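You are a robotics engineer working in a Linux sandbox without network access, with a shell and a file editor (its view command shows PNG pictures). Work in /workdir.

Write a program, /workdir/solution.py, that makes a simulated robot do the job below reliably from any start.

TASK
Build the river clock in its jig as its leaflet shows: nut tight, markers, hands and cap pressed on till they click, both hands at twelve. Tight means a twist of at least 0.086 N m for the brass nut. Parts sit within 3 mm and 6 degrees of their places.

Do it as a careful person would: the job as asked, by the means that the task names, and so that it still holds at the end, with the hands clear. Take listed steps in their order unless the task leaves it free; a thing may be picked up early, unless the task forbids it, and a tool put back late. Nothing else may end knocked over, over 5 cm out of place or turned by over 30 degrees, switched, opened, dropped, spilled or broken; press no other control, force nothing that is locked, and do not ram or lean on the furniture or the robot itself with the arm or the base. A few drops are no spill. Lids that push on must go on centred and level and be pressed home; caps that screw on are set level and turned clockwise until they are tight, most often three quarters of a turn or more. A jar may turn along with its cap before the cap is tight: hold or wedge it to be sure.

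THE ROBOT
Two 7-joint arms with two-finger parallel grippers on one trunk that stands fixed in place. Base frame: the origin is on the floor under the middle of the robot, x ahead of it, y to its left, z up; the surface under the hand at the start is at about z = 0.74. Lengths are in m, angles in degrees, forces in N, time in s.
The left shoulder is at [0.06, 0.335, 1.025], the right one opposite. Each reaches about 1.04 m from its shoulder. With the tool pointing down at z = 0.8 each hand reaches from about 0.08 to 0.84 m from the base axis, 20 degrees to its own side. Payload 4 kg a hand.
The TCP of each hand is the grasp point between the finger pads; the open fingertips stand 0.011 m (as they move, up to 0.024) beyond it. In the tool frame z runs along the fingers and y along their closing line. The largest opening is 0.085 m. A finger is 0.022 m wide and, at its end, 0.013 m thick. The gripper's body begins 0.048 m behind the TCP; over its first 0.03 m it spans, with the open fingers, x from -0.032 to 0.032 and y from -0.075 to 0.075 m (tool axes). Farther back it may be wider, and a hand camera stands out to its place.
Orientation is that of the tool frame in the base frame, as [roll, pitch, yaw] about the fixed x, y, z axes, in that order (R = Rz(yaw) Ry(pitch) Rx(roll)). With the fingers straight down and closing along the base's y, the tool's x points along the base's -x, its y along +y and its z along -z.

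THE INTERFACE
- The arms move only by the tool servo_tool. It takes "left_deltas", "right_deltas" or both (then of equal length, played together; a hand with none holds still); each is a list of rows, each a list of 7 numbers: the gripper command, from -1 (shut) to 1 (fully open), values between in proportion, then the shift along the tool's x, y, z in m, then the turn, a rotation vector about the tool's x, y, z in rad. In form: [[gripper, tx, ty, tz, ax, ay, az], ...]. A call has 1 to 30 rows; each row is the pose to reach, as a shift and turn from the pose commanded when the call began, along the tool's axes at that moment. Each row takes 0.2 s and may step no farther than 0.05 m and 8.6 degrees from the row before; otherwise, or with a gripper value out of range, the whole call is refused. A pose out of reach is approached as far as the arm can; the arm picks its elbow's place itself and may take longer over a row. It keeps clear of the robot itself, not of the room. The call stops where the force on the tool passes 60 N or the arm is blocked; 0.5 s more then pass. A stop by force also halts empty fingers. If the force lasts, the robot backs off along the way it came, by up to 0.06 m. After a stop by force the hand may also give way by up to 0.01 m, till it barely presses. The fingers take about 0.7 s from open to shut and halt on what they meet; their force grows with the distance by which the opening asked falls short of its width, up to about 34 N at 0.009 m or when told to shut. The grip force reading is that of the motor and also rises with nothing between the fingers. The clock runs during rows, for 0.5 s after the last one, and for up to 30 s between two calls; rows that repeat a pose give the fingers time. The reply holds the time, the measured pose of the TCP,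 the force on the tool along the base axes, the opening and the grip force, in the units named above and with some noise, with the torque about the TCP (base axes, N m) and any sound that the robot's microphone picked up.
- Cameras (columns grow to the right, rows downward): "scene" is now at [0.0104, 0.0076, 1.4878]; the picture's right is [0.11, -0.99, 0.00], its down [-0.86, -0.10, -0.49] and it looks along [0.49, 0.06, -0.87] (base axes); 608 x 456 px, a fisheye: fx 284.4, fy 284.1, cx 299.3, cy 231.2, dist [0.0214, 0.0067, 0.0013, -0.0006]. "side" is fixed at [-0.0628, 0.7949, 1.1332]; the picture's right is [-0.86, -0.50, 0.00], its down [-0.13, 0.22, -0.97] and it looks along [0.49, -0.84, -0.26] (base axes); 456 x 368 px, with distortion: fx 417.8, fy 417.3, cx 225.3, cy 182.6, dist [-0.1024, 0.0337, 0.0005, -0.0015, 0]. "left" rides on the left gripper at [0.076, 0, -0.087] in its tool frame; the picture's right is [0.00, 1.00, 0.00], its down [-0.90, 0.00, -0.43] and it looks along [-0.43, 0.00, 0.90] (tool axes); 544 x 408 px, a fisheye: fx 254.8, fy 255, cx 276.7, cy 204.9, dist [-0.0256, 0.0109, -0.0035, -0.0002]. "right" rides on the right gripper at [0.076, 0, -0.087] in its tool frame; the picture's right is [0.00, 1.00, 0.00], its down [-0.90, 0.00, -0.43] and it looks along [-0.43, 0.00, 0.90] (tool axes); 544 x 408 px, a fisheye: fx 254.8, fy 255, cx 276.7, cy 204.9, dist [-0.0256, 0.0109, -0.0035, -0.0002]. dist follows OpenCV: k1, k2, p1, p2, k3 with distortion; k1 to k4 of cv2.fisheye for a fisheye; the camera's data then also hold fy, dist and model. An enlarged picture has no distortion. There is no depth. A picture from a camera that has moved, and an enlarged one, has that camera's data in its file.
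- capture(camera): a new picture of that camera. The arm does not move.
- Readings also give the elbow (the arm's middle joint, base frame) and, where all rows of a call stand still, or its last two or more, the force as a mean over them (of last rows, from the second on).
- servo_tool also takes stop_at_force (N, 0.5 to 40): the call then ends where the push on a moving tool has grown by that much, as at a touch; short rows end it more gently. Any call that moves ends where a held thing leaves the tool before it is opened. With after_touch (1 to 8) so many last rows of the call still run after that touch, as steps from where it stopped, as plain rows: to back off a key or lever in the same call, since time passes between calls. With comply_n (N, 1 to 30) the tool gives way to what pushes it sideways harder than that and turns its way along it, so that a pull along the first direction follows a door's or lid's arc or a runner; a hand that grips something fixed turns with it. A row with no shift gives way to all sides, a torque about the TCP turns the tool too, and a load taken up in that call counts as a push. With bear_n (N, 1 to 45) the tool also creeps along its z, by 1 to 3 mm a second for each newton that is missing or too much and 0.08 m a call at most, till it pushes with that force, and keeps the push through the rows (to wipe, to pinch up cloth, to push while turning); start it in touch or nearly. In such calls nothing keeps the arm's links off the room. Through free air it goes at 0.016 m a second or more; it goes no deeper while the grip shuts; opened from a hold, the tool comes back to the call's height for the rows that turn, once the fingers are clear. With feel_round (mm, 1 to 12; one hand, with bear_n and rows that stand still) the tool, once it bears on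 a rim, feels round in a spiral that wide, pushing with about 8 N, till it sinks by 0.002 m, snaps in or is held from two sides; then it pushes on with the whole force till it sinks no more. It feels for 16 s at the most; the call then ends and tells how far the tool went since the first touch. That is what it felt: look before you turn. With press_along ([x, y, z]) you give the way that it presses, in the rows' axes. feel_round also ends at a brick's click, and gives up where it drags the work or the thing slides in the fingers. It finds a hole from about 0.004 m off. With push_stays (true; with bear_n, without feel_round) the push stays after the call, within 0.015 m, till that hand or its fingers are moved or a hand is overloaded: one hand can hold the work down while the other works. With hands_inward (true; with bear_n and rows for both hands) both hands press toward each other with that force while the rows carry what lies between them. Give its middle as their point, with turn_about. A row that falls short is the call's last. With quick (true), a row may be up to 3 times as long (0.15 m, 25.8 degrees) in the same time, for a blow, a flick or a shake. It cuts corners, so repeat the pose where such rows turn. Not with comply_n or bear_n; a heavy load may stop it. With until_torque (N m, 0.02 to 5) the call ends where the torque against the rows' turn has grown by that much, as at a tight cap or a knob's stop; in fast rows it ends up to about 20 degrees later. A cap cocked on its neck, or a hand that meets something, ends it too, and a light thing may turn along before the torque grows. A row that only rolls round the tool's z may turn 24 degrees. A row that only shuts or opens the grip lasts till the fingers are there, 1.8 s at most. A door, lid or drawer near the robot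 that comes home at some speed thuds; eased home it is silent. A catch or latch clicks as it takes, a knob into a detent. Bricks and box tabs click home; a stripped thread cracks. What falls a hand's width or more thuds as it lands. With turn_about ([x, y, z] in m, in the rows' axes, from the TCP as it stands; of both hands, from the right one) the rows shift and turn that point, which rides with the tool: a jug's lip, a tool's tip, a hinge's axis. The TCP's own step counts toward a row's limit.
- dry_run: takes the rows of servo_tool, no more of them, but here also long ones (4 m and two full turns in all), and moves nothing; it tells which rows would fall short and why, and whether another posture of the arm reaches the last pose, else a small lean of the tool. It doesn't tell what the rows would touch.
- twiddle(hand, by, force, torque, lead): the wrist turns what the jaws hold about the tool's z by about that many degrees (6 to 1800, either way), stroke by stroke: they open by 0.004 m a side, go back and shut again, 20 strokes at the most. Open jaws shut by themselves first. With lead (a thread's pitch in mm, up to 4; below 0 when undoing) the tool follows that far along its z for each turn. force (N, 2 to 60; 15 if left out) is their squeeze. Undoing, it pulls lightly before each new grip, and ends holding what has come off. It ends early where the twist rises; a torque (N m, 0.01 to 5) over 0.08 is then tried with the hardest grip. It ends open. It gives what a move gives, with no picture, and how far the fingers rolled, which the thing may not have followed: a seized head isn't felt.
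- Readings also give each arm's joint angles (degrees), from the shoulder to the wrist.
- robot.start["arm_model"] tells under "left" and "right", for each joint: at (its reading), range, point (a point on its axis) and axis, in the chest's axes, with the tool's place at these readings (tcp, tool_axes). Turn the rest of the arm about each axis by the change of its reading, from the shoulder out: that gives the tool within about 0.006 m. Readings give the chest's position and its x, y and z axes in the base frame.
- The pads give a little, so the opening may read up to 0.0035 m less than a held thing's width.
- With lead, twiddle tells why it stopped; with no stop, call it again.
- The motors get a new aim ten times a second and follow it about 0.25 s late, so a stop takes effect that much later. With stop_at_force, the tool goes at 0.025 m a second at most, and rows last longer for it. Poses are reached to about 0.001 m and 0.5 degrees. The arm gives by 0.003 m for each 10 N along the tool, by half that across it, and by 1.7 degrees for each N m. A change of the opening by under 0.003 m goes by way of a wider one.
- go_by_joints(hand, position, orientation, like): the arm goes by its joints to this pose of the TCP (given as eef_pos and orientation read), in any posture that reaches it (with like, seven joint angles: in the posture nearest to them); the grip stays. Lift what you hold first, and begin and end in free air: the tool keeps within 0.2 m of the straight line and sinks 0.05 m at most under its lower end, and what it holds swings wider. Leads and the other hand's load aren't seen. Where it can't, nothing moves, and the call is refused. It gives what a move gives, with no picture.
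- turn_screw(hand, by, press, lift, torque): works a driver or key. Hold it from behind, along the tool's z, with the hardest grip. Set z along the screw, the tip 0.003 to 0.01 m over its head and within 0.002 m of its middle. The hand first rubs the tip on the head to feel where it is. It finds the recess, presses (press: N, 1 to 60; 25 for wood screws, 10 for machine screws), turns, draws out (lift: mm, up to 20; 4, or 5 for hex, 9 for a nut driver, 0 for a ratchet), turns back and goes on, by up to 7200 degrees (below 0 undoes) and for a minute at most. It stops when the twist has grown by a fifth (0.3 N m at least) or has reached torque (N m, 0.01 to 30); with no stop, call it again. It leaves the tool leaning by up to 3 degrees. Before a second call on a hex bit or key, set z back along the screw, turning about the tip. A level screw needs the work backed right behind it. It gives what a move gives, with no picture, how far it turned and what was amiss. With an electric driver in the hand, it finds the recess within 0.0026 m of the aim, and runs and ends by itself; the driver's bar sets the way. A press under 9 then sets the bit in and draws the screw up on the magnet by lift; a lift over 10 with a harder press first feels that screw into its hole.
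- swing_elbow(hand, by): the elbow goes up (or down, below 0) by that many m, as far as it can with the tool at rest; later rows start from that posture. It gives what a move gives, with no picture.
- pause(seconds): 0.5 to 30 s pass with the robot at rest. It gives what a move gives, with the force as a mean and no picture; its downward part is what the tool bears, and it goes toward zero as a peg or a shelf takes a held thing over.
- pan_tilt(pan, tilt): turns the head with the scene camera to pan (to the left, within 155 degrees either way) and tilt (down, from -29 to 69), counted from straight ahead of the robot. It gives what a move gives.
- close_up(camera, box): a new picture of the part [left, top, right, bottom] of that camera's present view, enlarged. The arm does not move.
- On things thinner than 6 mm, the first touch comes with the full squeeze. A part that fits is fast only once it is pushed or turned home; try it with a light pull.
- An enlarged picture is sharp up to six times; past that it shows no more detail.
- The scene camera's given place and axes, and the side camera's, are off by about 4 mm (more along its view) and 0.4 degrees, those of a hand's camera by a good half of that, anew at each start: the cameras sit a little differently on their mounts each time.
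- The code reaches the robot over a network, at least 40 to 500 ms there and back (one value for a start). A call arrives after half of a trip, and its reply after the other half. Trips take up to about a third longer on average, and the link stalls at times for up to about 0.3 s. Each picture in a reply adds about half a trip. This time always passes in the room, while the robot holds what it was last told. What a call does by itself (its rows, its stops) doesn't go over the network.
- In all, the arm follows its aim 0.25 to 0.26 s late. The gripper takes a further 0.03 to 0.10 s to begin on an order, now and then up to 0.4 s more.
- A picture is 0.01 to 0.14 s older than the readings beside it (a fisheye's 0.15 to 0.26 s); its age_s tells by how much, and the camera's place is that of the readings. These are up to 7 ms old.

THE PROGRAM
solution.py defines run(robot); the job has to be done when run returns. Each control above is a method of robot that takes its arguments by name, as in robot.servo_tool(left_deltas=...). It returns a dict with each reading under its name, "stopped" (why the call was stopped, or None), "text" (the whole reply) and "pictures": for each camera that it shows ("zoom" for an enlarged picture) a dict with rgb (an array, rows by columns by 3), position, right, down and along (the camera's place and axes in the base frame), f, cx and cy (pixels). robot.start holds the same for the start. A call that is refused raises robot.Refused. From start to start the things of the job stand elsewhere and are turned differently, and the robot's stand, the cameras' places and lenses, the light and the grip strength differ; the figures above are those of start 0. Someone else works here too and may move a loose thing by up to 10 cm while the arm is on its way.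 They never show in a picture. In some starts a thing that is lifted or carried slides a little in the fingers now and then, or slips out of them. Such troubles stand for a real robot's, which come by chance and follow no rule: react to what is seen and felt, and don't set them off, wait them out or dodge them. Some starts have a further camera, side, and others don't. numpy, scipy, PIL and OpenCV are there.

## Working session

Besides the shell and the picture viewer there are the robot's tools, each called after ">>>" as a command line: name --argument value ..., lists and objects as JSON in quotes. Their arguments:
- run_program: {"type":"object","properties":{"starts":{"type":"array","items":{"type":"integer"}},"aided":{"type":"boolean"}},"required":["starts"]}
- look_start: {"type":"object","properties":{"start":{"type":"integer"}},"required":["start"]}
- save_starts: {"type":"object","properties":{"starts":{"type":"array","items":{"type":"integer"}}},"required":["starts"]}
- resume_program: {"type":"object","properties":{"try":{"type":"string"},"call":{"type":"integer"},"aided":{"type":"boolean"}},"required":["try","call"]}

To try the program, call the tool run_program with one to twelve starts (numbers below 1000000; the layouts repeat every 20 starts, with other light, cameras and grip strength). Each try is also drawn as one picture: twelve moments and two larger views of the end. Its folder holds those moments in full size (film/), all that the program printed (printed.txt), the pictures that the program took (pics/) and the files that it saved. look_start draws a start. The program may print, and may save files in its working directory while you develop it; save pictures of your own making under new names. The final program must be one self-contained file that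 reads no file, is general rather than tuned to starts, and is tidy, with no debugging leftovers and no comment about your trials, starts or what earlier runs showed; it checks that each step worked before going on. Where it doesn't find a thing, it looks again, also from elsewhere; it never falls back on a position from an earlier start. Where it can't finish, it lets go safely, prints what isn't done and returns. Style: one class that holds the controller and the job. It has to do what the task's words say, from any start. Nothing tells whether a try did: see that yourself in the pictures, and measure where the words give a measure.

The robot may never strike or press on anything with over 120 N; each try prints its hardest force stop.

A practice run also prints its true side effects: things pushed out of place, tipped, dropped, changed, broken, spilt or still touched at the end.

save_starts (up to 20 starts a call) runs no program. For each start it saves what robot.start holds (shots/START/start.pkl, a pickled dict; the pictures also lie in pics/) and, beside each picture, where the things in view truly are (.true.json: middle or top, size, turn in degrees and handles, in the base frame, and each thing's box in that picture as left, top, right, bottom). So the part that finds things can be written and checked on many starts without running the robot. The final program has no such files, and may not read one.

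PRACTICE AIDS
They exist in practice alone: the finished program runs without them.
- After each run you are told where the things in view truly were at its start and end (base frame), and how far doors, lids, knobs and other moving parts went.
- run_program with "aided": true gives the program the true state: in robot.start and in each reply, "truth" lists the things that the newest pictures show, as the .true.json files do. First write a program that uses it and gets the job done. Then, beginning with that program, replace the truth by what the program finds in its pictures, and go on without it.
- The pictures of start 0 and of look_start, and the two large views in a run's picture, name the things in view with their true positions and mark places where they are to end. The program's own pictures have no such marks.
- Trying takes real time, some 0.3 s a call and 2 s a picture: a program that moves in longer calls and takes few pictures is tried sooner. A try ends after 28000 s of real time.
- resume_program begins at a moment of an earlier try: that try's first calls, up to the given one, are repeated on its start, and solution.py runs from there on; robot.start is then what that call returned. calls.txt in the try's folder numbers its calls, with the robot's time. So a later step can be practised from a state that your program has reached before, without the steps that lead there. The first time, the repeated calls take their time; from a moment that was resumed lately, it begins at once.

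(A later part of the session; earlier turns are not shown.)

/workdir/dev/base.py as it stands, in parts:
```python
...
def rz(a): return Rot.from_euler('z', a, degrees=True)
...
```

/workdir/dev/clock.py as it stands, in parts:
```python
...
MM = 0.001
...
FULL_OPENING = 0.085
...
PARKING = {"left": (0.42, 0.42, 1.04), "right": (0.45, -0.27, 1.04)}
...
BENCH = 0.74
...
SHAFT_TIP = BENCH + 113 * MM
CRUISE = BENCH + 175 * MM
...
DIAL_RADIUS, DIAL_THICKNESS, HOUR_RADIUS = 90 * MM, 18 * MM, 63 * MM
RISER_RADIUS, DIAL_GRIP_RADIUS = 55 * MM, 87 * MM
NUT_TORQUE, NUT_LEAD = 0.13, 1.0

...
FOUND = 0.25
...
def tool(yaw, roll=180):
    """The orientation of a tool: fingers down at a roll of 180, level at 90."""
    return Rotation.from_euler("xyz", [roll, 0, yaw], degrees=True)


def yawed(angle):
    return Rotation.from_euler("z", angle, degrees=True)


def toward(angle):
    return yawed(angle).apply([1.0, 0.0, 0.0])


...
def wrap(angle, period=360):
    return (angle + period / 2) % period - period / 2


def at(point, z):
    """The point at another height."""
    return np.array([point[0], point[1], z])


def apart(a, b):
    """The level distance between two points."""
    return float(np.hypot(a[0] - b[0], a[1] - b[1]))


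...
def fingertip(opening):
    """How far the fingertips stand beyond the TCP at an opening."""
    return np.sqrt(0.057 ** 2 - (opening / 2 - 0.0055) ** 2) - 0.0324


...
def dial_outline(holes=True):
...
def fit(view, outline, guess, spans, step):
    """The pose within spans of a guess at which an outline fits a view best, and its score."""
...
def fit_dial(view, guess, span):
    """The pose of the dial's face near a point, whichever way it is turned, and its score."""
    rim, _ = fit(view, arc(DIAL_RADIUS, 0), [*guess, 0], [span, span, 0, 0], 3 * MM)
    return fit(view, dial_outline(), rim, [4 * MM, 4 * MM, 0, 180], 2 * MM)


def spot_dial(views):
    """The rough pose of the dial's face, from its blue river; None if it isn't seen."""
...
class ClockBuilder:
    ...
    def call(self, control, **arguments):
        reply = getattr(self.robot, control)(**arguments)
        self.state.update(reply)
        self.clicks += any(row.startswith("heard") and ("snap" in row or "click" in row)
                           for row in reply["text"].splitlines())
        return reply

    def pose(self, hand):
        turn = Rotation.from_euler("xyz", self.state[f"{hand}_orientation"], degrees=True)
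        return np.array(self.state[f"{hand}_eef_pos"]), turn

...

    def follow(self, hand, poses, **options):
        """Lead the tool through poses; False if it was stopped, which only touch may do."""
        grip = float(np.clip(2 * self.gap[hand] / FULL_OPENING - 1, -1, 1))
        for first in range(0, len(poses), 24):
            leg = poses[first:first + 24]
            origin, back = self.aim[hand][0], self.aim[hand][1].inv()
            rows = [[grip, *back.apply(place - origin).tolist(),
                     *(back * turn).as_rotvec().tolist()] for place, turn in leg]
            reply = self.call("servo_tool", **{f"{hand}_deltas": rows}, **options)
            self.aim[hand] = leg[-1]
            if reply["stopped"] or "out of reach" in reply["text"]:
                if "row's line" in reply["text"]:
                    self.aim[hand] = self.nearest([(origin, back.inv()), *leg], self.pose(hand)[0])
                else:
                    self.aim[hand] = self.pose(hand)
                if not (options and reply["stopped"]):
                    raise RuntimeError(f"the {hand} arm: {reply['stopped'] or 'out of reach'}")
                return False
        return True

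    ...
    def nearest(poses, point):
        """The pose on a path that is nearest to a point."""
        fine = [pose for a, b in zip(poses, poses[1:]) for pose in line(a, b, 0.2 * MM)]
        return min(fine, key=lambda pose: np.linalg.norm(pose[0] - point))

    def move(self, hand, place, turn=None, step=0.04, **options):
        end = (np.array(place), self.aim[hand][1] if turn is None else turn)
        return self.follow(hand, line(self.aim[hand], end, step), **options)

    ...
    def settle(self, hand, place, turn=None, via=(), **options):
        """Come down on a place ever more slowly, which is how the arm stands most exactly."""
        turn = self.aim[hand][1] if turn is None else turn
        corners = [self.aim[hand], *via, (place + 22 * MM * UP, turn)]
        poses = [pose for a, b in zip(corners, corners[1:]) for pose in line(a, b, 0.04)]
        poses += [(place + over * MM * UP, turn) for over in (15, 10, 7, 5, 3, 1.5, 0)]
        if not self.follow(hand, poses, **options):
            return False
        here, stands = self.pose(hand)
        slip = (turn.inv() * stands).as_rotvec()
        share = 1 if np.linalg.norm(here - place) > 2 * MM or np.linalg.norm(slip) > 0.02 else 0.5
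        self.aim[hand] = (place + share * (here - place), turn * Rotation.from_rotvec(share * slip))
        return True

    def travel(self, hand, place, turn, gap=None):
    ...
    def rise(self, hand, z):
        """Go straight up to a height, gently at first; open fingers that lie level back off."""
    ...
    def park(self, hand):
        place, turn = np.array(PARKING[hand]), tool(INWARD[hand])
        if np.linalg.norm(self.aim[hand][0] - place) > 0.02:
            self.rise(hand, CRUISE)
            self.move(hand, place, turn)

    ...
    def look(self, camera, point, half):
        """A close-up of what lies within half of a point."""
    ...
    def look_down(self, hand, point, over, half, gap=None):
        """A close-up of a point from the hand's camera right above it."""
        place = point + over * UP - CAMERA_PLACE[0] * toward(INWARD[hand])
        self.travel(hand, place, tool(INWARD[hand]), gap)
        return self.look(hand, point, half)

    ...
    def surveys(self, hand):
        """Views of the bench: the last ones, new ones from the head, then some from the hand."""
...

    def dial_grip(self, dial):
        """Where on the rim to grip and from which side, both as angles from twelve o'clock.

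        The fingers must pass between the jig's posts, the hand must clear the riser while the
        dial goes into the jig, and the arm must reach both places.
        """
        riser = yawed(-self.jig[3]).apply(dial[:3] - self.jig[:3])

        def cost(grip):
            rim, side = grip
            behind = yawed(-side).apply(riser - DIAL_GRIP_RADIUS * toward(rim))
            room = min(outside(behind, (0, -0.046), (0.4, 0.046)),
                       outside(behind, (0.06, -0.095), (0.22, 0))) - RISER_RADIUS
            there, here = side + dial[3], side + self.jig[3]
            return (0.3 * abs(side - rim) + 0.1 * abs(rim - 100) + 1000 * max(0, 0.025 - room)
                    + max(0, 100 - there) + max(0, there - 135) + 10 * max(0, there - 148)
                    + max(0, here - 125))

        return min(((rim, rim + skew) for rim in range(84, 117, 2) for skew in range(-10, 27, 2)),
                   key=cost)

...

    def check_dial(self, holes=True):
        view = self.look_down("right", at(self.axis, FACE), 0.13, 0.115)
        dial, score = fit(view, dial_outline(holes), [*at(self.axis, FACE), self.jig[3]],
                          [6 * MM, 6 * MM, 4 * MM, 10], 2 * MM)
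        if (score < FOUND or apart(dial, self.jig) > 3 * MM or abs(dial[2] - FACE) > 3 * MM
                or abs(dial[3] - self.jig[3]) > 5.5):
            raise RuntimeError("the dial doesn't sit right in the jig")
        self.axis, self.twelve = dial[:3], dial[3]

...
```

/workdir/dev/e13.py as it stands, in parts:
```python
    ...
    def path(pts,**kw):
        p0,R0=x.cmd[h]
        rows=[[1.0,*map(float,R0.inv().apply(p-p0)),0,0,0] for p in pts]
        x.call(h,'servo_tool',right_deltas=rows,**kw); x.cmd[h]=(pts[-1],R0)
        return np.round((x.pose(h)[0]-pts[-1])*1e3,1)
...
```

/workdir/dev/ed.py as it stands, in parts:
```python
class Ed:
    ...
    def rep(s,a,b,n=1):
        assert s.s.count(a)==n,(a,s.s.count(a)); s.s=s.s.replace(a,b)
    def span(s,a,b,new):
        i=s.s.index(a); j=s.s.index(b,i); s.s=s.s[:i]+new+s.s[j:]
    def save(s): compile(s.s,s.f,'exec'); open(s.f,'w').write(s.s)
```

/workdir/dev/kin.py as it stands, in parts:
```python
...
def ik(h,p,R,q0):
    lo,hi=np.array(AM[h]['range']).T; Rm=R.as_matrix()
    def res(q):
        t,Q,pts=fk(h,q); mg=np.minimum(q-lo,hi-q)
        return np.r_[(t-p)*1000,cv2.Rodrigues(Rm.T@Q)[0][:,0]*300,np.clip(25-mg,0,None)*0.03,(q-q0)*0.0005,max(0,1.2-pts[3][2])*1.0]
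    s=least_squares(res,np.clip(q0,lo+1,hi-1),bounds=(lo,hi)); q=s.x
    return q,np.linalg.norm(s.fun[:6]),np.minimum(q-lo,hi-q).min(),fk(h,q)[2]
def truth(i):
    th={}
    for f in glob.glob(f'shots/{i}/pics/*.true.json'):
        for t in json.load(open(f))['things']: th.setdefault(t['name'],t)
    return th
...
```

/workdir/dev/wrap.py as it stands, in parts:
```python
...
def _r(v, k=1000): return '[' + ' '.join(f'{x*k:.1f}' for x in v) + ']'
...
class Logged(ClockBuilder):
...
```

```bash
cd /workdir && cat dev/mk.py dev/wrap.py dev/ov.py dev/ed.py dev/kin.py; ls; ls tries 2>/dev/null | tail -20
```

```text
"""mk.py [first] [last] [resume run folder]: build the logged solution.py"""
import sys,pickle,os
a=sys.argv[1:]+[None]*3
first=int(a[0] or 0); last=int(a[1]) if a[1] and a[1]!='-' else None; res=a[2] and f'/workdir/runs/{a[2]}/dev.pkl'
extra=open(os.environ['EXTRA']).read() if 'EXTRA' in os.environ else ''
open('/workdir/solution.py','w').write(open('/workdir/dev/clock.py').read()+f'\nFIRST, LAST, RESUME = {first}, {last}, {res!r}\n'+open('/workdir/dev/wrap.py').read()+extra)
if res: print('call',pickle.load(open(res,'rb'))['states'][first][0])


# ================= development wrapper =================
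import pickle as _pk, sys as _sys, traceback as _tb, re as _re
_LOG = open('trace.txt', 'w'); _OV = []; _N = [0]; _STEP = ['']
def _log(*a): print(*a, file=_LOG); _LOG.flush()
def _r(v, k=1000): return '[' + ' '.join(f'{x*k:.1f}' for x in v) + ']'
_fit = fit
def fit(view, outline, guess, spans, step):
    pose, score = _fit(view, outline, guess, spans, step)
    f = _sys._getframe(1); name = f.f_code.co_name
    if name == 'fit_solid':
        if 'finer' not in f.f_locals: return pose, score
        guess = f.f_locals['guess']; f = f.f_back; name = f.f_code.co_name
    if name in ('see', 'fit_dial'): name += '<' + f.f_back.f_code.co_name
    _log(f'    FIT#{len(_OV)} {name} score {score:.2f} at {_r(pose[:3])} yaw {pose[3]:.1f} d {_r(pose[:3]-np.array(guess)[:3])} {pose[3]-guess[3]:.1f}')
    uv = project(view, placed(outline, np.array([pose])))[0, :, 0]
    c = (uv.min(0)+uv.max(0))/2; r = np.ptp(uv, axis=0).max()*0.75+25
    A = np.array([[160/r, 0, 160-160/r*c[0]], [0, 160/r, 160-160/r*c[1]]])
    im = cv2.warpAffine(view.rgb, A, (320, 320), flags=cv2.INTER_AREA)
    for p in uv @ A[:, :2].T + A[:, 2]: cv2.circle(im, tuple(np.round(p*16).astype(int)), 14, (255, 0, 255), -1, cv2.LINE_AA, 4)
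    _OV.append((f'{len(_OV)} {_STEP[0]} {name.split("<")[-1]} {score:.2f}', cv2.imencode('.jpg', im[..., ::-1])[1].tobytes()))
    return pose, score
_NAMES = {id(v): k for k, v in list(globals().items()) if isinstance(v, SimpleNamespace)}
class Logged(ClockBuilder):
    seen = []
    def call(self, control, **kw):
        _N[0] += 1; reply = super().call(control, **kw)
        if 't' in reply and control != 'dry_run':
            h = kw.get('hand') or ('left' if 'left_deltas' in kw else 'right'); s = self.state
            f = _sys._getframe(1); names = []
            while f and f.f_code.co_name != 'attempt': names.append(f.f_code.co_name); f = f.f_back
            extra = [l[:110] for l in reply['text'].split('\n') if not l.startswith(('t:', 'left_', 'right_', 'chest', 'head', 'stops so far', 'truth')) and 'joints allow' not in l]
            extra = [_re.sub(r'the force on the tool changed.*', 'touch', e).replace('the commanded pose is now', '') for e in extra if e]
            o = s[h+'_orientation']
            _log(f"{_N[0]} t{s['t']} {'<'.join([n for n in names if n not in ('follow','move')][:2])} {h[0]} {_r(s[h+'_eef_pos'])} {o[0]%360:.1f},{o[1]:.1f},{o[2]:.1f} F{_r(s[h+'_ft_force'],1)} op{s[h+'_opening']*1000:.1f}", *extra, *([s[h+'_joint angles']] if h == 'left' and abs(o[0]) < 120 else []))
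        return reply
    def look(self, camera, point, half):
        v = super().look(camera, point, half)
        self.seen.append((_N[0], _STEP[0], {k: x for k, x in vars(v).items() if k != 'rgb'})); return v
    def steps(self):
        return super().steps()[FIRST:LAST]
    def attempt(self, name, step):
        self.count = getattr(self, 'count', -1) + 1; _STEP[0] = name
        d = {k: v for k, v in vars(self).items() if k not in ('robot', 'lens', 'views', 'view', 'loose', 'stock')}
        d['state'] = {k: v for k, v in self.state.items() if k not in ('pictures', 'truth')}
        d['loose'] = [_NAMES[id(p)] for p in self.loose]; d['stock'] = [(_NAMES[id(p)], q) for p, q in self.stock]
        STATES[self.count] = (_N[0], _pk.dumps(d))
        _log(f'== step {self.count} {name} after call {_N[0]}')
        def traced():
            try: step()
            except Exception as e: _log('!! ', name, repr(e)); raise
        ok = super().attempt(name, traced)
        if not ok and GO_ON and name.startswith(('rubber', 'steel', 'nut', 'marker', 'hour', 'minute', 'cap')):
            print('SKIPPED', name); super().attempt('clear', partial(self.put_back, 'right')); return True
        return ok
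STATES = {}; GO_ON = True
def run(robot):
    if RESUME:
        old = _pk.load(open(RESUME, 'rb')); b = Logged.__new__(Logged); _N[0], d = old['states'][FIRST]; vars(b).update(_pk.loads(d))
        b.robot, b.lens, b.views = robot, old['lens'], [SimpleNamespace(**v) for v in old['views']]; b.count -= 1
        b.loose = [globals()[n] for n in b.loose]; b.stock = [(globals()[n], q) for n, q in b.stock]
    else: b = Logged(robot)
    try: b.build()
    except Exception: print(_tb.format_exc()[-900:])
    print('t', b.state.get('t'), 'calls', _N[0])
    _pk.dump(dict(states=STATES, lens=b.lens, views=[vars(v) for v in b.views], ov=_OV, seen=b.seen), open('dev.pkl', 'wb'))
"""ov.py run pattern [cols] [size]: montage of the fit overlays"""
import sys,pickle,re,cv2,numpy as np,glob
sys.path.insert(0,'/workdir/dev')
from mont import montage
sel=[]
for d in sorted(glob.glob(f'/workdir/runs/{sys.argv[1]}')):
    sel+=[(d.split('start')[-1]+':'+n,b) for n,b in pickle.load(open(d+'/dev.pkl','rb'))['ov'] if re.search(sys.argv[2],n)]
print(len(sel))
montage([cv2.imdecode(np.frombuffer(b,'u1'),1)[...,::-1] for _,b in sel],'/tmp/m.png',int(sys.argv[3]) if len(sys.argv)>3 else 5,int(sys.argv[4]) if len(sys.argv)>4 else None,[n for n,_ in sel])
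class Ed:
    def __init__(s,f='/workdir/dev/clock.py'): s.f=f; s.s=open(f).read()
    def rep(s,a,b,n=1):
        assert s.s.count(a)==n,(a,s.s.count(a)); s.s=s.s.replace(a,b)
    def span(s,a,b,new):
        i=s.s.index(a); j=s.s.index(b,i); s.s=s.s[:i]+new+s.s[j:]
    def save(s): compile(s.s,s.f,'exec'); open(s.f,'w').write(s.s)
import sys,pickle,json,glob; sys.path.insert(0,'dev')
from base import *
import cv2
from scipy.optimize import least_squares
AM=pickle.load(open('dev/arm_model.pkl','rb'))
def fk(h,q):
    m=AM[h]; R=np.eye(3); t=np.array([0,0,1.026]); pts=[]
    for a,p,dq in zip(m['axis'],m['point'],np.radians(np.array(q)-m['at'])):
        p=np.array(p); pts.append(R@p+t); Q=cv2.Rodrigues(np.array(a)/np.linalg.norm(a)*dq)[0]; t=t+R@(p-Q@p); R=R@Q
    return R@m['tcp']+t, R@np.array(m['tool_axes']).T, np.array(pts)
def ik(h,p,R,q0):
    lo,hi=np.array(AM[h]['range']).T; Rm=R.as_matrix()
    def res(q):
        t,Q,pts=fk(h,q); mg=np.minimum(q-lo,hi-q)
        return np.r_[(t-p)*1000,cv2.Rodrigues(Rm.T@Q)[0][:,0]*300,np.clip(25-mg,0,None)*0.03,(q-q0)*0.0005,max(0,1.2-pts[3][2])*1.0]
    s=least_squares(res,np.clip(q0,lo+1,hi-1),bounds=(lo,hi)); q=s.x
    return q,np.linalg.norm(s.fun[:6]),np.minimum(q-lo,hi-q).min(),fk(h,q)[2]
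def truth(i):
    th={}
    for f in glob.glob(f'shots/{i}/pics/*.true.json'):
        for t in json.load(open(f))['things']: th.setdefault(t['name'],t)
    return th
if __name__=='__main__':
    print(fk('left',[-81.4,109.3,-87.6,107.9,20.7,63.8,176.2])[:2])
    for i in range(20):
        p=pickle.load(open(f'shots/{i}/start.pkl','rb'))['pictures']['scene']
        g=np.arange(-.2,.2,.002); X_,Y=np.meshgrid(g,g,indexing='ij'); W=np.stack([.45+X_,.05+Y,0*X_+.80],-1); uv=proj(p,W).astype('f4')
        im=cv2.remap(p['rgb'],uv[...,0],uv[...,1],1).astype('f4'); m=((im[...,0]>2.2*im[...,1])&(im[...,0]>60)).astype('u1')
        n,l,s,c=cv2.connectedComponentsWithStats(m); k=np.argsort(-s[1:,4])[:2]+1; c=c[k]*.002-.2+[.05,.45]; c=c[np.argsort(c[:,0])][:,::-1]
        v=c[1]-c[0]; a=np.degrees(np.arctan2(-v[0],v[1])); J=c.mean(0)+rz(a).apply([.091,0,0])[:2]
        t=truth(i)['river dial']; dy=t['yaw']+90; C=np.array(t['centre'])-rz(dy).apply([.0055,0,0])
        d=C[:2]-J
        print(i,np.round(J,3),round(a),round(np.linalg.norm(v),3),'dial',np.round(C[:2],3),dy,'dist',np.linalg.norm(d).round(3),'az',round(np.degrees(np.arctan2(d[1],d[0]))-a))
    def far(az,tilt=0):
        u,R=side(az,tilt); return u,R*rz(180)
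    q0=np.array([-20,70,-30,110,-90,90,30.])
    for C,azs,tl in (([.465,.071,.817],(70,90,115),0),([.556,.268,.799],(90,120,150),7),([.416,.421,.799],(45,60,80),7),([.58,.38,.799],(65,90),7)):
        for az in azs:
            u,R=far(az,tl)
            for q00 in (q0,q0*[1,1,1,1,-1,-1,1]):
                q,e,m,pts=ik('left',np.array(C)+u*.085,R,q00); print(C,az,q.round(),round(e,1),round(m),pts[3].round(2),pts[5].round(2))
__pycache__
dev
pics
runs
shots
solution.py
start0
```

```bash
cd /workdir && sed -n 900,962p dev/clock.py; ls runs; ls runs/024_start3 runs/024_start3/pics | head -40; cat runs/024_start3/trace.txt | head -90
```

```text
            self.twelve += wrap(bearing(seen[:3] - self.axis) - bearing(hole - self.axis)) / 2
        self.click(part, place)

    def set_hand(self, part):
        twelve = (self.twelve + self.jig[3]) / 2
        self.click(part, self.offer(part, self.axis, twelve))
        pose = self.confirm(part, twelve)
        if abs(pose[3] - twelve) > 4:
            raise RuntimeError("it doesn't point to twelve")

    def set_cap(self):
        self.click(CAP, self.offer(CAP, self.axis, 90))
        self.confirm(CAP)

    # --- The job ---------------------------------------------------------------------------------

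    def steps(self):
        return [
            ("finding the jig", self.prepare),
            ("movement", self.set_movement),
            ("movement check", self.check_movement),
            ("rubber washer", partial(self.set_washer, RUBBER)),
            ("dial", self.set_dial),
            ("dial check", self.check_dial),
            ("steel washer", partial(self.set_washer, STEEL)),
            ("nut", self.set_nut),
            ("dial check", self.check_dial),
            *((f"marker {hour}", partial(self.set_marker, hour))
              for hour in (12, 3, 6, 9, 1, 2, 4, 5, 7, 8, 10, 11)),
            ("dial check", partial(self.check_dial, False)),
            ("hour hand", partial(self.set_hand, HOUR)),
            ("minute hand", partial(self.set_hand, MINUTE)),
            ("cap", self.set_cap),
        ]

    def attempt(self, name, step):
        """Do a step, anew if it goes wrong; whether it worked."""
        for _ in range(TRIES):
            try:
                step()
                return True
            except (RuntimeError, self.robot.Refused) as trouble:
                print(f"{name}: {trouble}")
        return False

    def clear_away(self, hand):
        self.put_back(hand)
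        self.park(hand)

    def build(self):
        steps = self.steps()
        while steps and self.attempt(*steps[0]):
            steps.pop(0)
        for hand in ("right", "left"):
            self.attempt(f"clearing the {hand} hand", partial(self.clear_away, hand))
        if steps:
            print("Not done:", ", ".join(name for name, _ in steps))
        else:
            print("The clock is built.")


def run(robot):
    ClockBuilder(robot).build()
002_start0
003_start0
004_start0
005_start0
006_start0
007_start0
008_start0
009_start0
010_start0
011_start0
012_start0
013_start0
014_start0
015_start0
016_start0
017_start0
017_start1
018_start11
018_start13
018_start16
018_start18
018_start19
018_start2
018_start3
018_start4
018_start5
018_start7
018_start8
018_start9
019_start3
020_start3
021_start11
021_start13
021_start14
021_start18
021_start2
021_start3
021_start5
022_start2
023_start2
024_start10
024_start3
025_start3
026_start3
027_start10
runs/024_start3:
calls.txt
dev.pkl
film
film.png
pics
printed.txt
solution.py
trace.txt

runs/024_start3/pics:
000_left.json
000_left.png
000_right.json
000_right.png
000_scene.json
000_scene.png
000_side.json
000_side.png
005_scene.json
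005_scene.png
006_zoom.json
006_zoom.png
007_zoom.json
007_zoom.png
008_zoom.json
008_zoom.png
011_zoom.json
011_zoom.png
013_zoom.json
013_zoom.png
015_zoom.json
015_zoom.png
016_zoom.json
016_zoom.png
019_zoom.json
019_zoom.png
034_zoom.json
034_zoom.png
036_zoom.json
== step 0 finding the jig after call 0
1 t2.4 prepare<traced l [420.1 420.4 1040.3] 179.9,-0.1,-89.8 F[-0.5 -0.1 -0.9] op85.2
2 t7.2 prepare<traced r [449.9 -269.9 1041.2] 179.9,-0.1,90.2 F[0.4 -0.4 0.6] op85.1
3 t8.2 prepare<traced r [449.8 -269.9 1041.3] 179.9,-0.1,90.2 F[-0.3 0.0 -0.8] op85.1
    FIT#0 spot_jig score 0.45 at [477.9 70.8 740.0] yaw 0.2 d [1.5 -0.6 0.0] 0.1
8 t17.1 settle<travel l [476.8 146.8 917.6] 180.1,0.1,-90.2 F[-0.1 0.3 -0.1] op85.2
10 t18.1 grip<calibrate l [476.8 146.7 917.7] 180.1,0.1,-90.2 F[0.2 -0.9 0.0] op60.4
    FIT#1 calibrate score 0.53 at [0.2 -0.2 2.7] yaw 0.0 d [0.2 -0.2 2.7] 0.0
12 t19.6 grip<calibrate l [476.8 146.7 917.7] 180.1,0.1,-90.2 F[-0.6 -0.7 0.8] op30.1
    FIT#2 calibrate score 0.37 at [0.8 0.1 1.6] yaw 0.0 d [0.8 0.1 1.6] 0.0
    FIT#3 prepare score 0.50 at [464.6 70.1 740.0] yaw -0.1 d [-13.3 -0.8 0.0] -0.3
== step 1 movement after call 14
    FIT#4 spot_movement score 0.19 at [253.6 26.1 740.0] yaw -89.4 d [-23.4 5.1 0.0] 0.6
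    FIT#5 spot_movement score 0.64 at [430.4 221.2 740.0] yaw -34.6 d [-3.0 -2.3 0.0] 0.0
    FIT#6 fit_dial<spot_dial score 0.36 at [409.2 426.5 808.0] yaw 0.0 d [0.2 6.9 0.0] 0.0
    FIT#7 fit_dial<spot_dial score 0.37 at [408.5 426.8 808.0] yaw -34.1 d [-0.8 0.2 0.0] -34.1
15 t28.7 settle<travel l [428.9 221.3 839.3] 180.0,0.0,-124.8 F[0.1 -0.2 -0.5] op75.9
    FIT#8 fetch_movement score 0.52 at [430.6 219.4 740.0] yaw -34.5 d [0.2 -1.8 0.0] 0.1
17 t33.3 settle<fetch_movement l [431.1 220.1 767.9] 180.0,0.0,-124.8 F[0.5 0.2 0.6] op75.9
18 t34.9 grip<take l [431.0 220.1 768.0] 180.0,0.0,-124.6 F[0.7 0.0 0.3] op56.1
19 t36.5 shift<fetch_movement l [430.7 219.8 790.1] 180.0,0.0,-124.6 F[0.0 -0.7 -0.9] op56.1
20 t38.6 rise<travel l [431.0 217.9 916.6] 180.1,0.0,-124.4 F[-0.5 0.4 -0.2] op56.1
21 t41.8 settle<travel l [465.4 71.4 855.5] 180.0,0.2,-90.0 F[0.4 -0.6 -0.6] op56.1
22 t46.1 probe<lower l [464.7 68.9 818.0] 180.0,0.2,-90.0 F[0.3 1.5 -0.4] op56.1 stopped in row 18 (left hand): touch
23 t47.0 grip<set_movement l [464.6 68.9 818.1] 180.0,0.2,-90.0 F[-0.7 0.5 0.7] op68.0
24 t49.0 rise<park l [464.4 69.6 913.4] 180.1,0.2,-90.0 F[-0.3 0.2 -0.2] op68.0
25 t52.3 park<set_movement l [419.5 419.2 1038.0] 180.1,0.2,-90.1 F[-0.5 0.1 -0.1] op68.0
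== step 2 movement check after call 25
26 t56.0 settle<travel r [464.3 -6.5 917.5] 179.9,-0.1,90.2 F[0.7 -0.1 0.2] op85.1
28 t57.1 grip<calibrate r [464.2 -6.5 917.6] 179.9,-0.1,90.2 F[0.9 -0.1 -0.5] op59.9
    FIT#9 calibrate score 0.36 at [3.8 -1.6 -6.2] yaw 0.0 d [3.8 -1.6 -6.2] 0.0
30 t58.6 grip<calibrate r [464.2 -6.5 917.6] 179.9,-0.1,90.2 F[-0.2 0.5 0.6] op30.5
    FIT#10 calibrate score 0.38 at [2.7 -1.6 -4.9] yaw 0.0 d [2.7 -1.6 -4.9] 0.0
    FIT#11 check_movement score 0.64 at [464.2 70.7 789.0] yaw -0.5 d [-0.3 0.6 0.0] -0.4
== step 3 rubber washer after call 32
33 t64.6 settle<travel r [609.7 -121.8 811.1] 180.1,0.1,119.6 F[-0.6 -0.2 0.1] op39.0
    FIT#12 see<fetch score 0.45 at [609.0 -118.2 756.0] yaw 0.0 d [0.0 2.8 0.0] 0.0
35 t67.6 settle<fetch r [607.6 -117.5 773.5] 180.0,0.0,120.1 F[-1.0 0.4 0.6] op39.0
36 t68.6 grip<take r [607.6 -117.6 773.4] 180.0,0.0,120.1 F[-0.9 1.0 -0.5] op27.3
37 t70.9 rise<travel r [607.5 -117.9 913.8] 180.0,0.0,120.1 F[-0.7 0.4 -0.1] op27.3
38 t74.3 settle<travel r [466.0 69.9 886.8] 180.0,0.2,90.3 F[0.6 0.3 -0.5] op27.3
    FIT#13 see<offer score 0.45 at [465.2 68.5 869.1] yaw 90.0 d [-0.8 -1.3 0.0] 0.0
40 t78.8 probe<lower r [464.1 72.8 851.3] 180.0,0.2,90.3 F[-1.0 -0.7 0.8] op27.3 stopped in row 17 (right hand): touch
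41 t97.4 feel<lower r [463.5 70.9 829.0] 179.9,-0.3,88.7 F[2.1 0.9 8.2] op27.3 the right tool went since the first touch: [-0.0008, -0.0023, 0.0]
42 t98.2 relax<feel r [463.5 71.5 828.6] 179.8,-0.1,88.6 F[0.8 -0.6 1.3] op27.3
43 t99.1 grip<release r [463.4 71.6 828.4] 179.9,-0.1,88.6 F[0.4 -0.6 -0.8] op33.4
44 t100.7 rise<confirm r [463.1 71.4 884.0] 179.9,-0.1,88.6 F[0.4 -0.9 0.3] op33.4
45 t102.8 settle<confirm r [464.8 70.6 887.4] 179.9,-0.1,88.6 F[-0.5 -0.5 0.2] op47.5
    FIT#14 see<confirm score 0.32 at [465.2 70.6 805.0] yaw 0.0 d [0.9 -0.1 0.0] 0.0
== step 4 dial after call 46
    FIT#15 fit_dial<spot_dial score 0.36 at [409.2 426.5 808.0] yaw 0.0 d [0.2 6.9 0.0] 0.0
    FIT#16 fit_dial<spot_dial score 0.37 at [408.5 426.8 808.0] yaw -34.1 d [-0.8 0.2 0.0] -34.1
47 t105.9 rise<park r [463.0 68.1 915.5] 179.8,-0.2,88.6 F[0.0 0.0 0.2] op47.5
48 t108.6 park<fetch_dial r [451.9 -273.9 1038.0] 179.9,-0.4,89.6 F[-0.1 0.0 -0.7] op47.5
49 t112.1 settle<travel l [408.5 503.0 938.5] 180.2,0.2,-90.3 F[-0.6 0.3 -0.1] op32.0
    FIT#17 fit_dial<fetch_dial score 0.27 at [410.7 423.6 808.0] yaw 0.0 d [2.3 -3.2 0.0] 0.0
    FIT#18 fit_dial<fetch_dial score 0.41 at [410.7 423.8 808.0] yaw -34.2 d [0.0 0.2 0.0] -34.2
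51 t118.3 settle<fetch_dial l [414.5 555.6 902.5] 111.0,-0.2,9.5 F[0.1 -0.5 -0.3] op32.0 [-54.7, 60.9, 8.8, 72.8, -43.5, 109.0, 64.8]
52 t121.0 settle<fetch_dial l [415.4 555.5 799.7] 96.9,-0.1,9.6 F[0.2 -0.2 0.5] op32.0 [-64.8, 82.4, -10.2, 60.3, -35.8, 108.1, 60.4]
53 t123.6 fetch_dial<set_dial l [424.2 509.0 801.8] 96.9,-0.1,9.6 F[-0.1 0.4 0.1] op32.0 [-63.0, 79.5, -11.3, 70.0, -36.7, 100.9, 63.0]
54 t124.8 grip<take l [422.3 509.2 803.7] 95.2,0.0,9.5 F[-0.6 1.1 5.4] op18.8 [-63.2, 80.3, -11.6, 69.5, -37.0, 102.2, 62.8]
55 t126.5 fetch_dial<set_dial l [423.2 510.0 815.2] 90.6,0.0,9.9 F[1.1 -0.4 -2.8] op17.8 [-63.9, 82.4, -12.8, 67.7, -38.1, 105.8, 61.8]
56 t128.4 rise<set_dial l [421.6 509.9 899.8] 90.3,0.0,9.9 F[-0.5 0.2 -3.7] op17.8 [-65.1, 72.4, -14.4, 74.2, -39.9, 107.7, 58.1]
57 t130.5 settle<set_dial l [427.6 267.3 898.6] 89.8,-0.1,32.8 F[0.4 -0.4 -0.2] op0.0 stopped in row 8 (left hand): the held thing left the tool;  the measured one [-65.1, 71.3, -25.1, 132.5, -74.1, 60.8, 102.8]
!!  dial RuntimeError('the left arm: stopped in row 8 (left hand): the held thing left the tool; the commanded pose is now the measured one')
    FIT#19 fit_dial<spot_dial score 0.36 at [409.2 426.5 808.0] yaw 0.0 d [0.2 6.9 0.0] 0.0
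    FIT#20 fit_dial<spot_dial score 0.37 at [408.5 426.8 808.0] yaw -34.1 d [-0.8 0.2 0.0] -34.1
58 t133.2 rise<travel l [427.5 267.6 914.3] 89.8,-0.2,32.8 F[0.5 0.6 0.1] op0.0 [-65.4, 68.8, -25.9, 133.5, -74.6, 61.3, 101.4]
59 t138.6 settle<travel l [410.1 502.9 943.8] 179.9,0.1,-90.4 F[-0.6 -0.2 -0.7] op32.0
60 t139.9 settle<travel l [411.0 504.5 938.4] 179.8,0.0,-90.3 F[-0.2 -0.1 0.8] op32.0
    FIT#21 fit_dial<fetch_dial score 0.05 at [415.8 426.6 808.0] yaw 0.0 d [7.3 -0.2 0.0] 0.0
    FIT#22 fit_dial<fetch_dial score 0.03 at [416.0 420.3 808.0] yaw 96.1 d [0.2 -6.3 0.0] 96.1
62 t142.2 park<surveys l [417.3 416.1 1040.1] 180.4,0.0,-90.3 F[-0.7 -1.0 0.5] op32.0
    FIT#23 fit_dial<spot_dial score 0.27 at [418.6 205.4 808.0] yaw 0.0 d [-8.1 -9.0 0.0] 0.0
    FIT#24 fit_dial<spot_dial score 0.16 at [418.3 205.2 808.0] yaw 37.6 d [-0.2 -0.3 0.0] 37.6
66 t146.1 settle<travel l [398.1 374.6 1054.3] 180.3,0.0,-89.7 F[-0.2 -0.6 0.2] op32.0
68 t149.2 settle<travel l [549.0 377.2 1056.1] 180.1,-0.2,-90.2 F[0.3 -0.3 0.0] op32.0
70 t152.6 settle<travel l [550.9 154.4 1056.2] 180.0,-0.1,-90.1 F[0.8 -0.7 -0.2] op32.0
72 t155.6 settle<travel l [399.2 157.7 1056.9] 180.0,0.0,-90.2 F[0.5 -0.7 -0.4] op32.0
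    FIT#25 fit_dial<spot_dial score 0.17 at [440.0 224.1 808.0] yaw 0.0 d [2.6 -23.2 0.0] 0.0
    FIT#26 fit_dial<spot_dial score 0.10 at [443.3 223.1 808.0] yaw 5.9 d [3.2 -1.0 0.0] 5.9
    FIT#27 fit_dial<spot_dial score 0.19 at [455.9 192.7 808.0] yaw 0.0 d [-34.1 27.0 0.0] 0.0
    FIT#28 fit_dial<spot_dial score 0.10 at [456.4 194.7 808.0] yaw -69.7 d [0.5 2.0 0.0] -69.7
!!  dial RuntimeError("it isn't to be seen")
== step 5 clearing the right hand after call 73
== step 6 clearing the left hand after call 73
74 t160.3 park<clear_away l [420.8 418.0 1040.0] 180.0,0.3,-89.9 F[0.7 0.1 0.2] op32.0
```

View /workdir/start0/pics/000_scene.png

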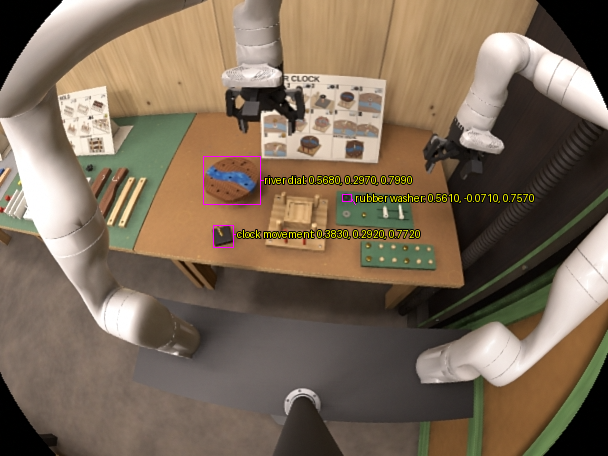

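```bash
cd /workdir && cat > /tmp/k1.py <<'E'
import sys; sys.path.insert(0,'/workdir/dev')
from kin import *
import clock as c
from scipy.spatial.transform import Rotation as Ro
q0=np.array([10,15,0,95,0,70,90.])
J=np.array([.465,.0705,.826,0])
for lean in ((25,10),(25,20),(25,25)):
  out=[]
  for i in range(20):
    t=truth(i)['river dial']; dy=t['yaw']+90; C=np.array(t['centre'])-rz(dy).apply([.0055,0,0]); dy=c.wrap(dy)
    def room(s):
        p=C+0.115*c.toward(s+dy)-J[:3]
        return min(c.apart(p,(x*.0495,y*.0495)) for x in(-1,1) for y in (-1,1))
    s=min(range(-130,-49,5),key=lambda s:abs(s+dy+105)+.5*abs(s+90)+3000*max(0,.06-room(s)))
    r=[]
    for h,tb,l in (('right',0,lean[0]),('left',180,lean[1])):
        mm=[]
        for P,y in ((C,dy),(J[:3],0)):
            b=y+s+tb; turn=c.tool(b+180)*Ro.from_euler('y',l,degrees=True)
            p=c.at(P,.785)+.085*c.toward(b)-turn.apply([.011,0,.023])
            q,e,m,pts=ik(h,p,turn,q0); mm.append((e,m))
        r.append((round(max(x[0] for x in mm)),round(min(x[1] for x in mm))))
    out.append(f'{i}:({C[0]:.2f},{C[1]:.2f},{dy:.0f}) s{s} {r}')
  print(lean); print('\n'.join(out) if lean==(25,25) else [o.split('[')[1] for o in out])
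E
python3 /tmp/k1.py
```

```text
(25, 10)
['(0, 42), (0, 32)]', '(0, 19), (0, 47)]', '(0, 34), (0, 37)]', '(0, 54), (0, 25)]', '(0, 31), (0, 40)]', '(0, 38), (0, 34)]', '(0, 34), (0, 37)]', '(0, 42), (0, 32)]', '(0, 18), (0, 43)]', '(0, 50), (0, 27)]', '(0, 22), (0, 45)]', '(0, 18), (0, 40)]', '(0, 50), (0, 27)]', '(0, 25), (0, 45)]', '(0, 42), (0, 32)]', '(0, 31), (0, 40)]', '(0, 19), (0, 42)]', '(0, 31), (0, 40)]', '(0, 19), (0, 36)]', '(0, 21), (0, 36)]']
(25, 20)
['(0, 42), (0, 29)]', '(0, 19), (0, 38)]', '(0, 34), (0, 36)]', '(0, 54), (0, 19)]', '(0, 31), (0, 39)]', '(0, 38), (0, 32)]', '(0, 34), (0, 34)]', '(0, 42), (0, 29)]', '(0, 18), (0, 34)]', '(0, 50), (0, 22)]', '(0, 22), (0, 45)]', '(0, 18), (0, 31)]', '(0, 50), (0, 22)]', '(0, 25), (0, 47)]', '(0, 42), (0, 29)]', '(0, 31), (0, 38)]', '(0, 19), (0, 34)]', '(0, 31), (0, 37)]', '(0, 19), (0, 28)]', '(0, 21), (0, 28)]']
(25, 25)
0:(0.56,0.30,-23) s-85 [(0, 42), (0, 28)]
1:(0.54,0.30,20) s-125 [(0, 19), (0, 34)]
2:(0.59,0.29,-10) s-95 [(0, 34), (0, 35)]
3:(0.41,0.42,-34) s-70 [(0, 54), (0, 17)]
4:(0.54,0.27,-21) s-100 [(0, 31), (0, 39)]
5:(0.54,0.27,-30) s-90 [(0, 38), (0, 31)]
6:(0.54,0.36,-8) s-95 [(0, 34), (0, 31)]
7:(0.55,0.38,-20) s-85 [(0, 42), (0, 28)]
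8:(0.53,0.33,25) s-130 [(0, 18), (0, 31)]
9:(0.57,0.31,-32) s-75 [(0, 50), (0, 20)]
10:(0.55,0.26,35) s-115 [(0, 22), (0, 46)]
11:(0.49,0.41,34) s-130 [(0, 18), (0, 27)]
12:(0.56,0.26,-6) s-75 [(0, 50), (0, 20)]
13:(0.55,0.27,25) s-110 [(0, 25), (0, 46)]
14:(0.58,0.38,-23) s-85 [(0, 42), (0, 28)]
15:(0.54,0.29,-8) s-100 [(0, 31), (0, 36)]
16:(0.55,0.35,21) s-125 [(0, 19), (0, 31)]
17:(0.59,0.35,-6) s-100 [(0, 31), (0, 35)]
18:(0.50,0.40,21) s-125 [(0, 19), (0, 26)]
19:(0.46,0.41,15) s-120 [(0, 21), (0, 25)]
```

```bash
cd /workdir && cp dev/clock.py dev/clock_v1.py && cat > /tmp/e.py <<'E'
import sys; sys.path.insert(0,'/workdir/dev')
from ed import Ed
e=Ed()
e.rep('''        if not self.follow(hand, poses, **options):
            return False
        here, stands = self.pose(hand)
        slip = (turn.inv() * stands).as_rotvec()
        share = 1 if np.linalg.norm(here - place) > 2 * MM or np.linalg.norm(slip) > 0.02 else 0.5
        self.aim[hand] = (place + share * (here - place), turn * Rotation.from_rotvec(share * slip))
        return True
''','''        return self.follow(hand, poses, **options)
''')
e.span('    def follow(self','            self.aim[hand] = leg[-1]','''    def rows(self, hand, poses):
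        grip = float(np.clip(2 * self.gap[hand] / FULL_OPENING - 1, -1, 1))
        origin, back = self.aim[hand][0], self.aim[hand][1].inv()
        return {f"{hand}_deltas": [
            [grip, *back.apply(place - origin).tolist(), *(back * turn).as_rotvec().tolist()]
            for place, turn in poses]}

    def follow(self, hand, poses, **options):
        """Lead the tool through poses; False if it was stopped, which only touch may do."""
        for first in range(0, len(poses), 24):
            start, leg = self.aim[hand], poses[first:first + 24]
            reply = self.call("servo_tool", **self.rows(hand, leg), **options)
''')
e.rep('self.nearest([(origin, back.inv()), *leg], self.pose(hand)[0])','self.nearest([start, *leg], self.pose(hand)[0])')
e.rep('''RISER_RADIUS, DIAL_GRIP_RADIUS = 55 * MM, 87 * MM
''','''CLASP_GAP, CLASP_LEAN, CLASP_FORCE = 35 * MM, 22, 14
''')
e.span('    def dial_grip(self','    def check_dial','''    def clasp_side(self, dial):
        """Where the right hand is to bear on the rim, as an angle from twelve o'clock.

        Both hands must keep off the flat and the jig's posts, and within the arms' reach.
        """
        def cost(side):
            fingers = yawed(-self.jig[3]).apply(
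                dial[:3] + 0.115 * toward(dial[3] + side) - self.jig[:3])
            room = apart(np.abs(fingers), (49.5 * MM, 49.5 * MM))
            return abs(side + dial[3] + 105) + abs(side + 90) / 2 + 3000 * max(0, 0.06 - room)

        return min(range(-130, -49, 5), key=cost)

    def clasp_pose(self, hand, clasp):
        """The pose of a tool whose open fingers lean against the dial's rim.

        clasp: x and y of the dial, height of the fingertips, bearing of the right hand and
        distance of the fingertips from the middle
        """
        side = clasp[3] + 180 * (hand == "left")
        turn = tool(side + 180) * Rotation.from_euler("y", CLASP_LEAN, degrees=True)
        tips = clasp[:3] + clasp[4] * toward(side)
        return tips - turn.apply([11 * MM, 0, fingertip(CLASP_GAP)]), turn

    def carry(self, clasps, **options):
        """Lead both hands through clasps; False if they were stopped, which only touch may do."""
        for first in range(0, len(clasps), 30):
            leg = clasps[first:first + 30]
            paths = {hand: [self.clasp_pose(hand, clasp) for clasp in leg] for hand in PARKING}
            reply = self.call("servo_tool", **self.rows("left", paths["left"]),
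                              **self.rows("right", paths["right"]), **options)
            if reply["stopped"] or "out of reach" in reply["text"]:
                self.aim = {hand: self.pose(hand) for hand in PARKING}
                raise RuntimeError(f"both arms: {reply['stopped'] or 'out of reach'}")
            self.aim = {hand: paths[hand][-1] for hand in PARKING}
            self.clasp = leg[-1]

    def carry_by(self, step, x=0, y=0, z=0, yaw=0, reach=0):
        """Move both hands as one and let them come to rest."""
        change = np.array([x, y, z, yaw, reach])
        count = int(np.linalg.norm(change * [1, 1, 1, 0.002, 1]) / step) + 1
        shares = [*np.arange(1, count + 1) / count, 1, 1]
        self.carry([self.clasp + share * change for share in shares])

    def clasp_forces(self):
        """How hard the hands squeeze the dial, and what they bear."""
        left, right = (np.array(self.state[f"{hand}_ft_force"]) for hand in ("left", "right"))
        return (right - left) @ toward(self.clasp[3]) / 2, -(left + right)[2]

    def squeeze(self):
        for _ in range(12):
            missing = CLASP_FORCE - self.clasp_forces()[0]
            if abs(missing) < 4:
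                return
            self.carry_by(1.5 * MM, reach=-np.clip(missing * 0.2 * MM, -2 * MM, 2.5 * MM))
        raise RuntimeError("the hands don't get hold of it")

    def fetch_dial(self):
        for views in self.surveys("left"):
            dial = spot_dial(views)
            if dial is None:
                continue
            self.park("right")
            view = self.look_down("left", dial[:3], 0.13, 0.115, CLASP_GAP)
            dial, score = fit_dial(view, dial[:3], 0.015)
            if score < FOUND:
                continue
            dial[3] = wrap(dial[3])
            side = self.clasp_side(dial)
            tips = max(dial[2] - DIAL_THICKNESS - 8 * MM, BENCH + 11 * MM)
            self.clasp = np.array([*at(dial, CRUISE), dial[3] + side, DIAL_RADIUS + 6 * MM])
            for hand in ("left", "right"):
                self.gap[hand] = CLASP_GAP
                self.rise(hand, CRUISE)
                self.move(hand, *self.clasp_pose(hand, self.clasp))
            self.carry_by(0.02, z=dial[2] + 0.02 - CRUISE)
            self.carry_by(5 * MM, z=tips - self.clasp[2])
            self.carry_by(2 * MM, reach=-9 * MM)
            self.squeeze()
            return side, dial[2] - tips
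        raise RuntimeError("it isn't to be seen")

    def set_dial(self):
        side, depth = self.fetch_dial()
        face = at(self.axis, SHAFT_TIP + 0.015 + DIAL_THICKNESS)
        self.carry_by(3 * MM, z=0.015)
        self.squeeze()
        self.carry_by(8 * MM, z=face[2] - depth - self.clasp[2])
        self.carry_by(0.01, *(face - self.clasp[:3])[:2], yaw=self.jig[3] + side - self.clasp[3])
        self.squeeze()
        for _ in range(4):
            view = self.look("right", face, 0.13)
            dial, score = fit(view, dial_outline(), [*face, self.jig[3]], [0.02, 0.02, 0, 20], 3 * MM)
            dial, score = fit(view, dial_outline(), dial, [2 * MM, 2 * MM, 6 * MM, 2], MM)
            if score < 0.6 * FOUND:
                raise RuntimeError("it isn't seen between the hands")
            self.carry_by(2 * MM, *(face - dial[:3])[:2], yaw=self.jig[3] - dial[3])
            if apart(dial, face) < 2 * MM and abs(dial[3] - self.jig[3]) < 1.5:
                break
        for _ in range(24):
            self.carry_by(1.5 * MM, z=-2.9 * MM)
            if self.clasp_forces()[1] < -2:
                break

''')
e.save()
w=Ed('/workdir/dev/wrap.py')
w.rep("""            o = s[h+'_orientation']
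""","""            o = s[h+'_orientation']
            if 'left_deltas' in kw and 'right_deltas' in kw:
                extra = [f"| r {_r(s['right_eef_pos'])} F{_r(s['right_ft_force'],1)} sq,bear {_r(self.clasp_forces(),1)}"] + extra
""")
w.rep("if n not in ('follow','move')","if n not in ('follow','move','carry')")
w.save()
E
python3 /tmp/e.py && python3 dev/mk.py 4 5 024_start10 && cat >> solution.py <<'E'
TRIES=1
Logged.clear_away=lambda s,h:None
E
```

```text
call 49
```

>>> resume_program --try "024_start10" --call 49

```text
start 10: the program ran to its end; ended at 193 s after 49 calls; force stops 0; side effects: rc dial is still touched; picture: runs/028_start10/film.png
truly, at the start (base frame, m): clock movement middle [0.375, 0.248, 0.772], turned -102.0 degrees; river dial middle [0.556, 0.268, 0.799], turned -55.0 degrees; rubber washer middle [0.681, -0.099, 0.757], turned -90.0 degrees; steel washer middle [0.617, -0.099, 0.757], turned -90.0 degrees; brass hour marker middle [0.401, -0.085, 0.755], turned -96.0 degrees; maple hour marker middle [0.397, -0.122, 0.755], turned -96.0 degrees; maple hour marker middle [0.393, -0.16, 0.755], turned -96.0 degrees; brass hour marker middle [0.389, -0.198, 0.755], turned -96.0 degrees; maple hour marker middle [0.385, -0.236, 0.755], turned -96.0 degrees; maple hour marker middle [0.381, -0.274, 0.755], turned -96.0 degrees; brass hour marker middle [0.442, -0.089, 0.755], turned -96.0 degrees; maple hour marker middle [0.438, -0.127, 0.755], turned -96.0 degrees; maple hour marker middle [0.434, -0.165, 0.755], turned -96.0 degrees; brass hour marker middle [0.431, -0.202, 0.755], turned -96.0 degrees; maple hour marker middle [0.427, -0.24, 0.755], turned -96.0 degrees; maple hour marker middle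 [0.423, -0.278, 0.755], turned -96.0 degrees
truly, at the end (base frame, m): clock movement middle [0.466, 0.07, 0.821], turned -90.0 degrees; river dial middle [0.472, 0.069, 0.818], turned -89.0 degrees; rubber washer middle [0.465, 0.07, 0.806], turned -111.0 degrees; steel washer middle [0.617, -0.099, 0.757], turned -90.0 degrees; brass hour marker middle [0.401, -0.085, 0.755], turned -96.0 degrees; maple hour marker middle [0.397, -0.122, 0.755], turned -96.0 degrees; maple hour marker middle [0.393, -0.16, 0.755], turned -96.0 degrees; brass hour marker middle [0.389, -0.198, 0.755], turned -96.0 degrees; maple hour marker middle [0.385, -0.236, 0.755], turned -96.0 degrees; maple hour marker middle [0.381, -0.274, 0.755], turned -96.0 degrees; brass hour marker middle [0.442, -0.089, 0.755], turned -96.0 degrees; maple hour marker middle [0.438, -0.127, 0.755], turned -96.0 degrees; maple hour marker middle [0.434, -0.165, 0.755], turned -96.0 degrees; brass hour marker middle [0.431, -0.202, 0.755], turned -96.0 degrees; maple hour marker middle [0.427, -0.24, 0.755], turned -96.0 degrees; maple hour marker middle [0.423, -0.278, 0.755], turned -96.0 degrees
The clock is built.
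t 193.3 calls 98
```

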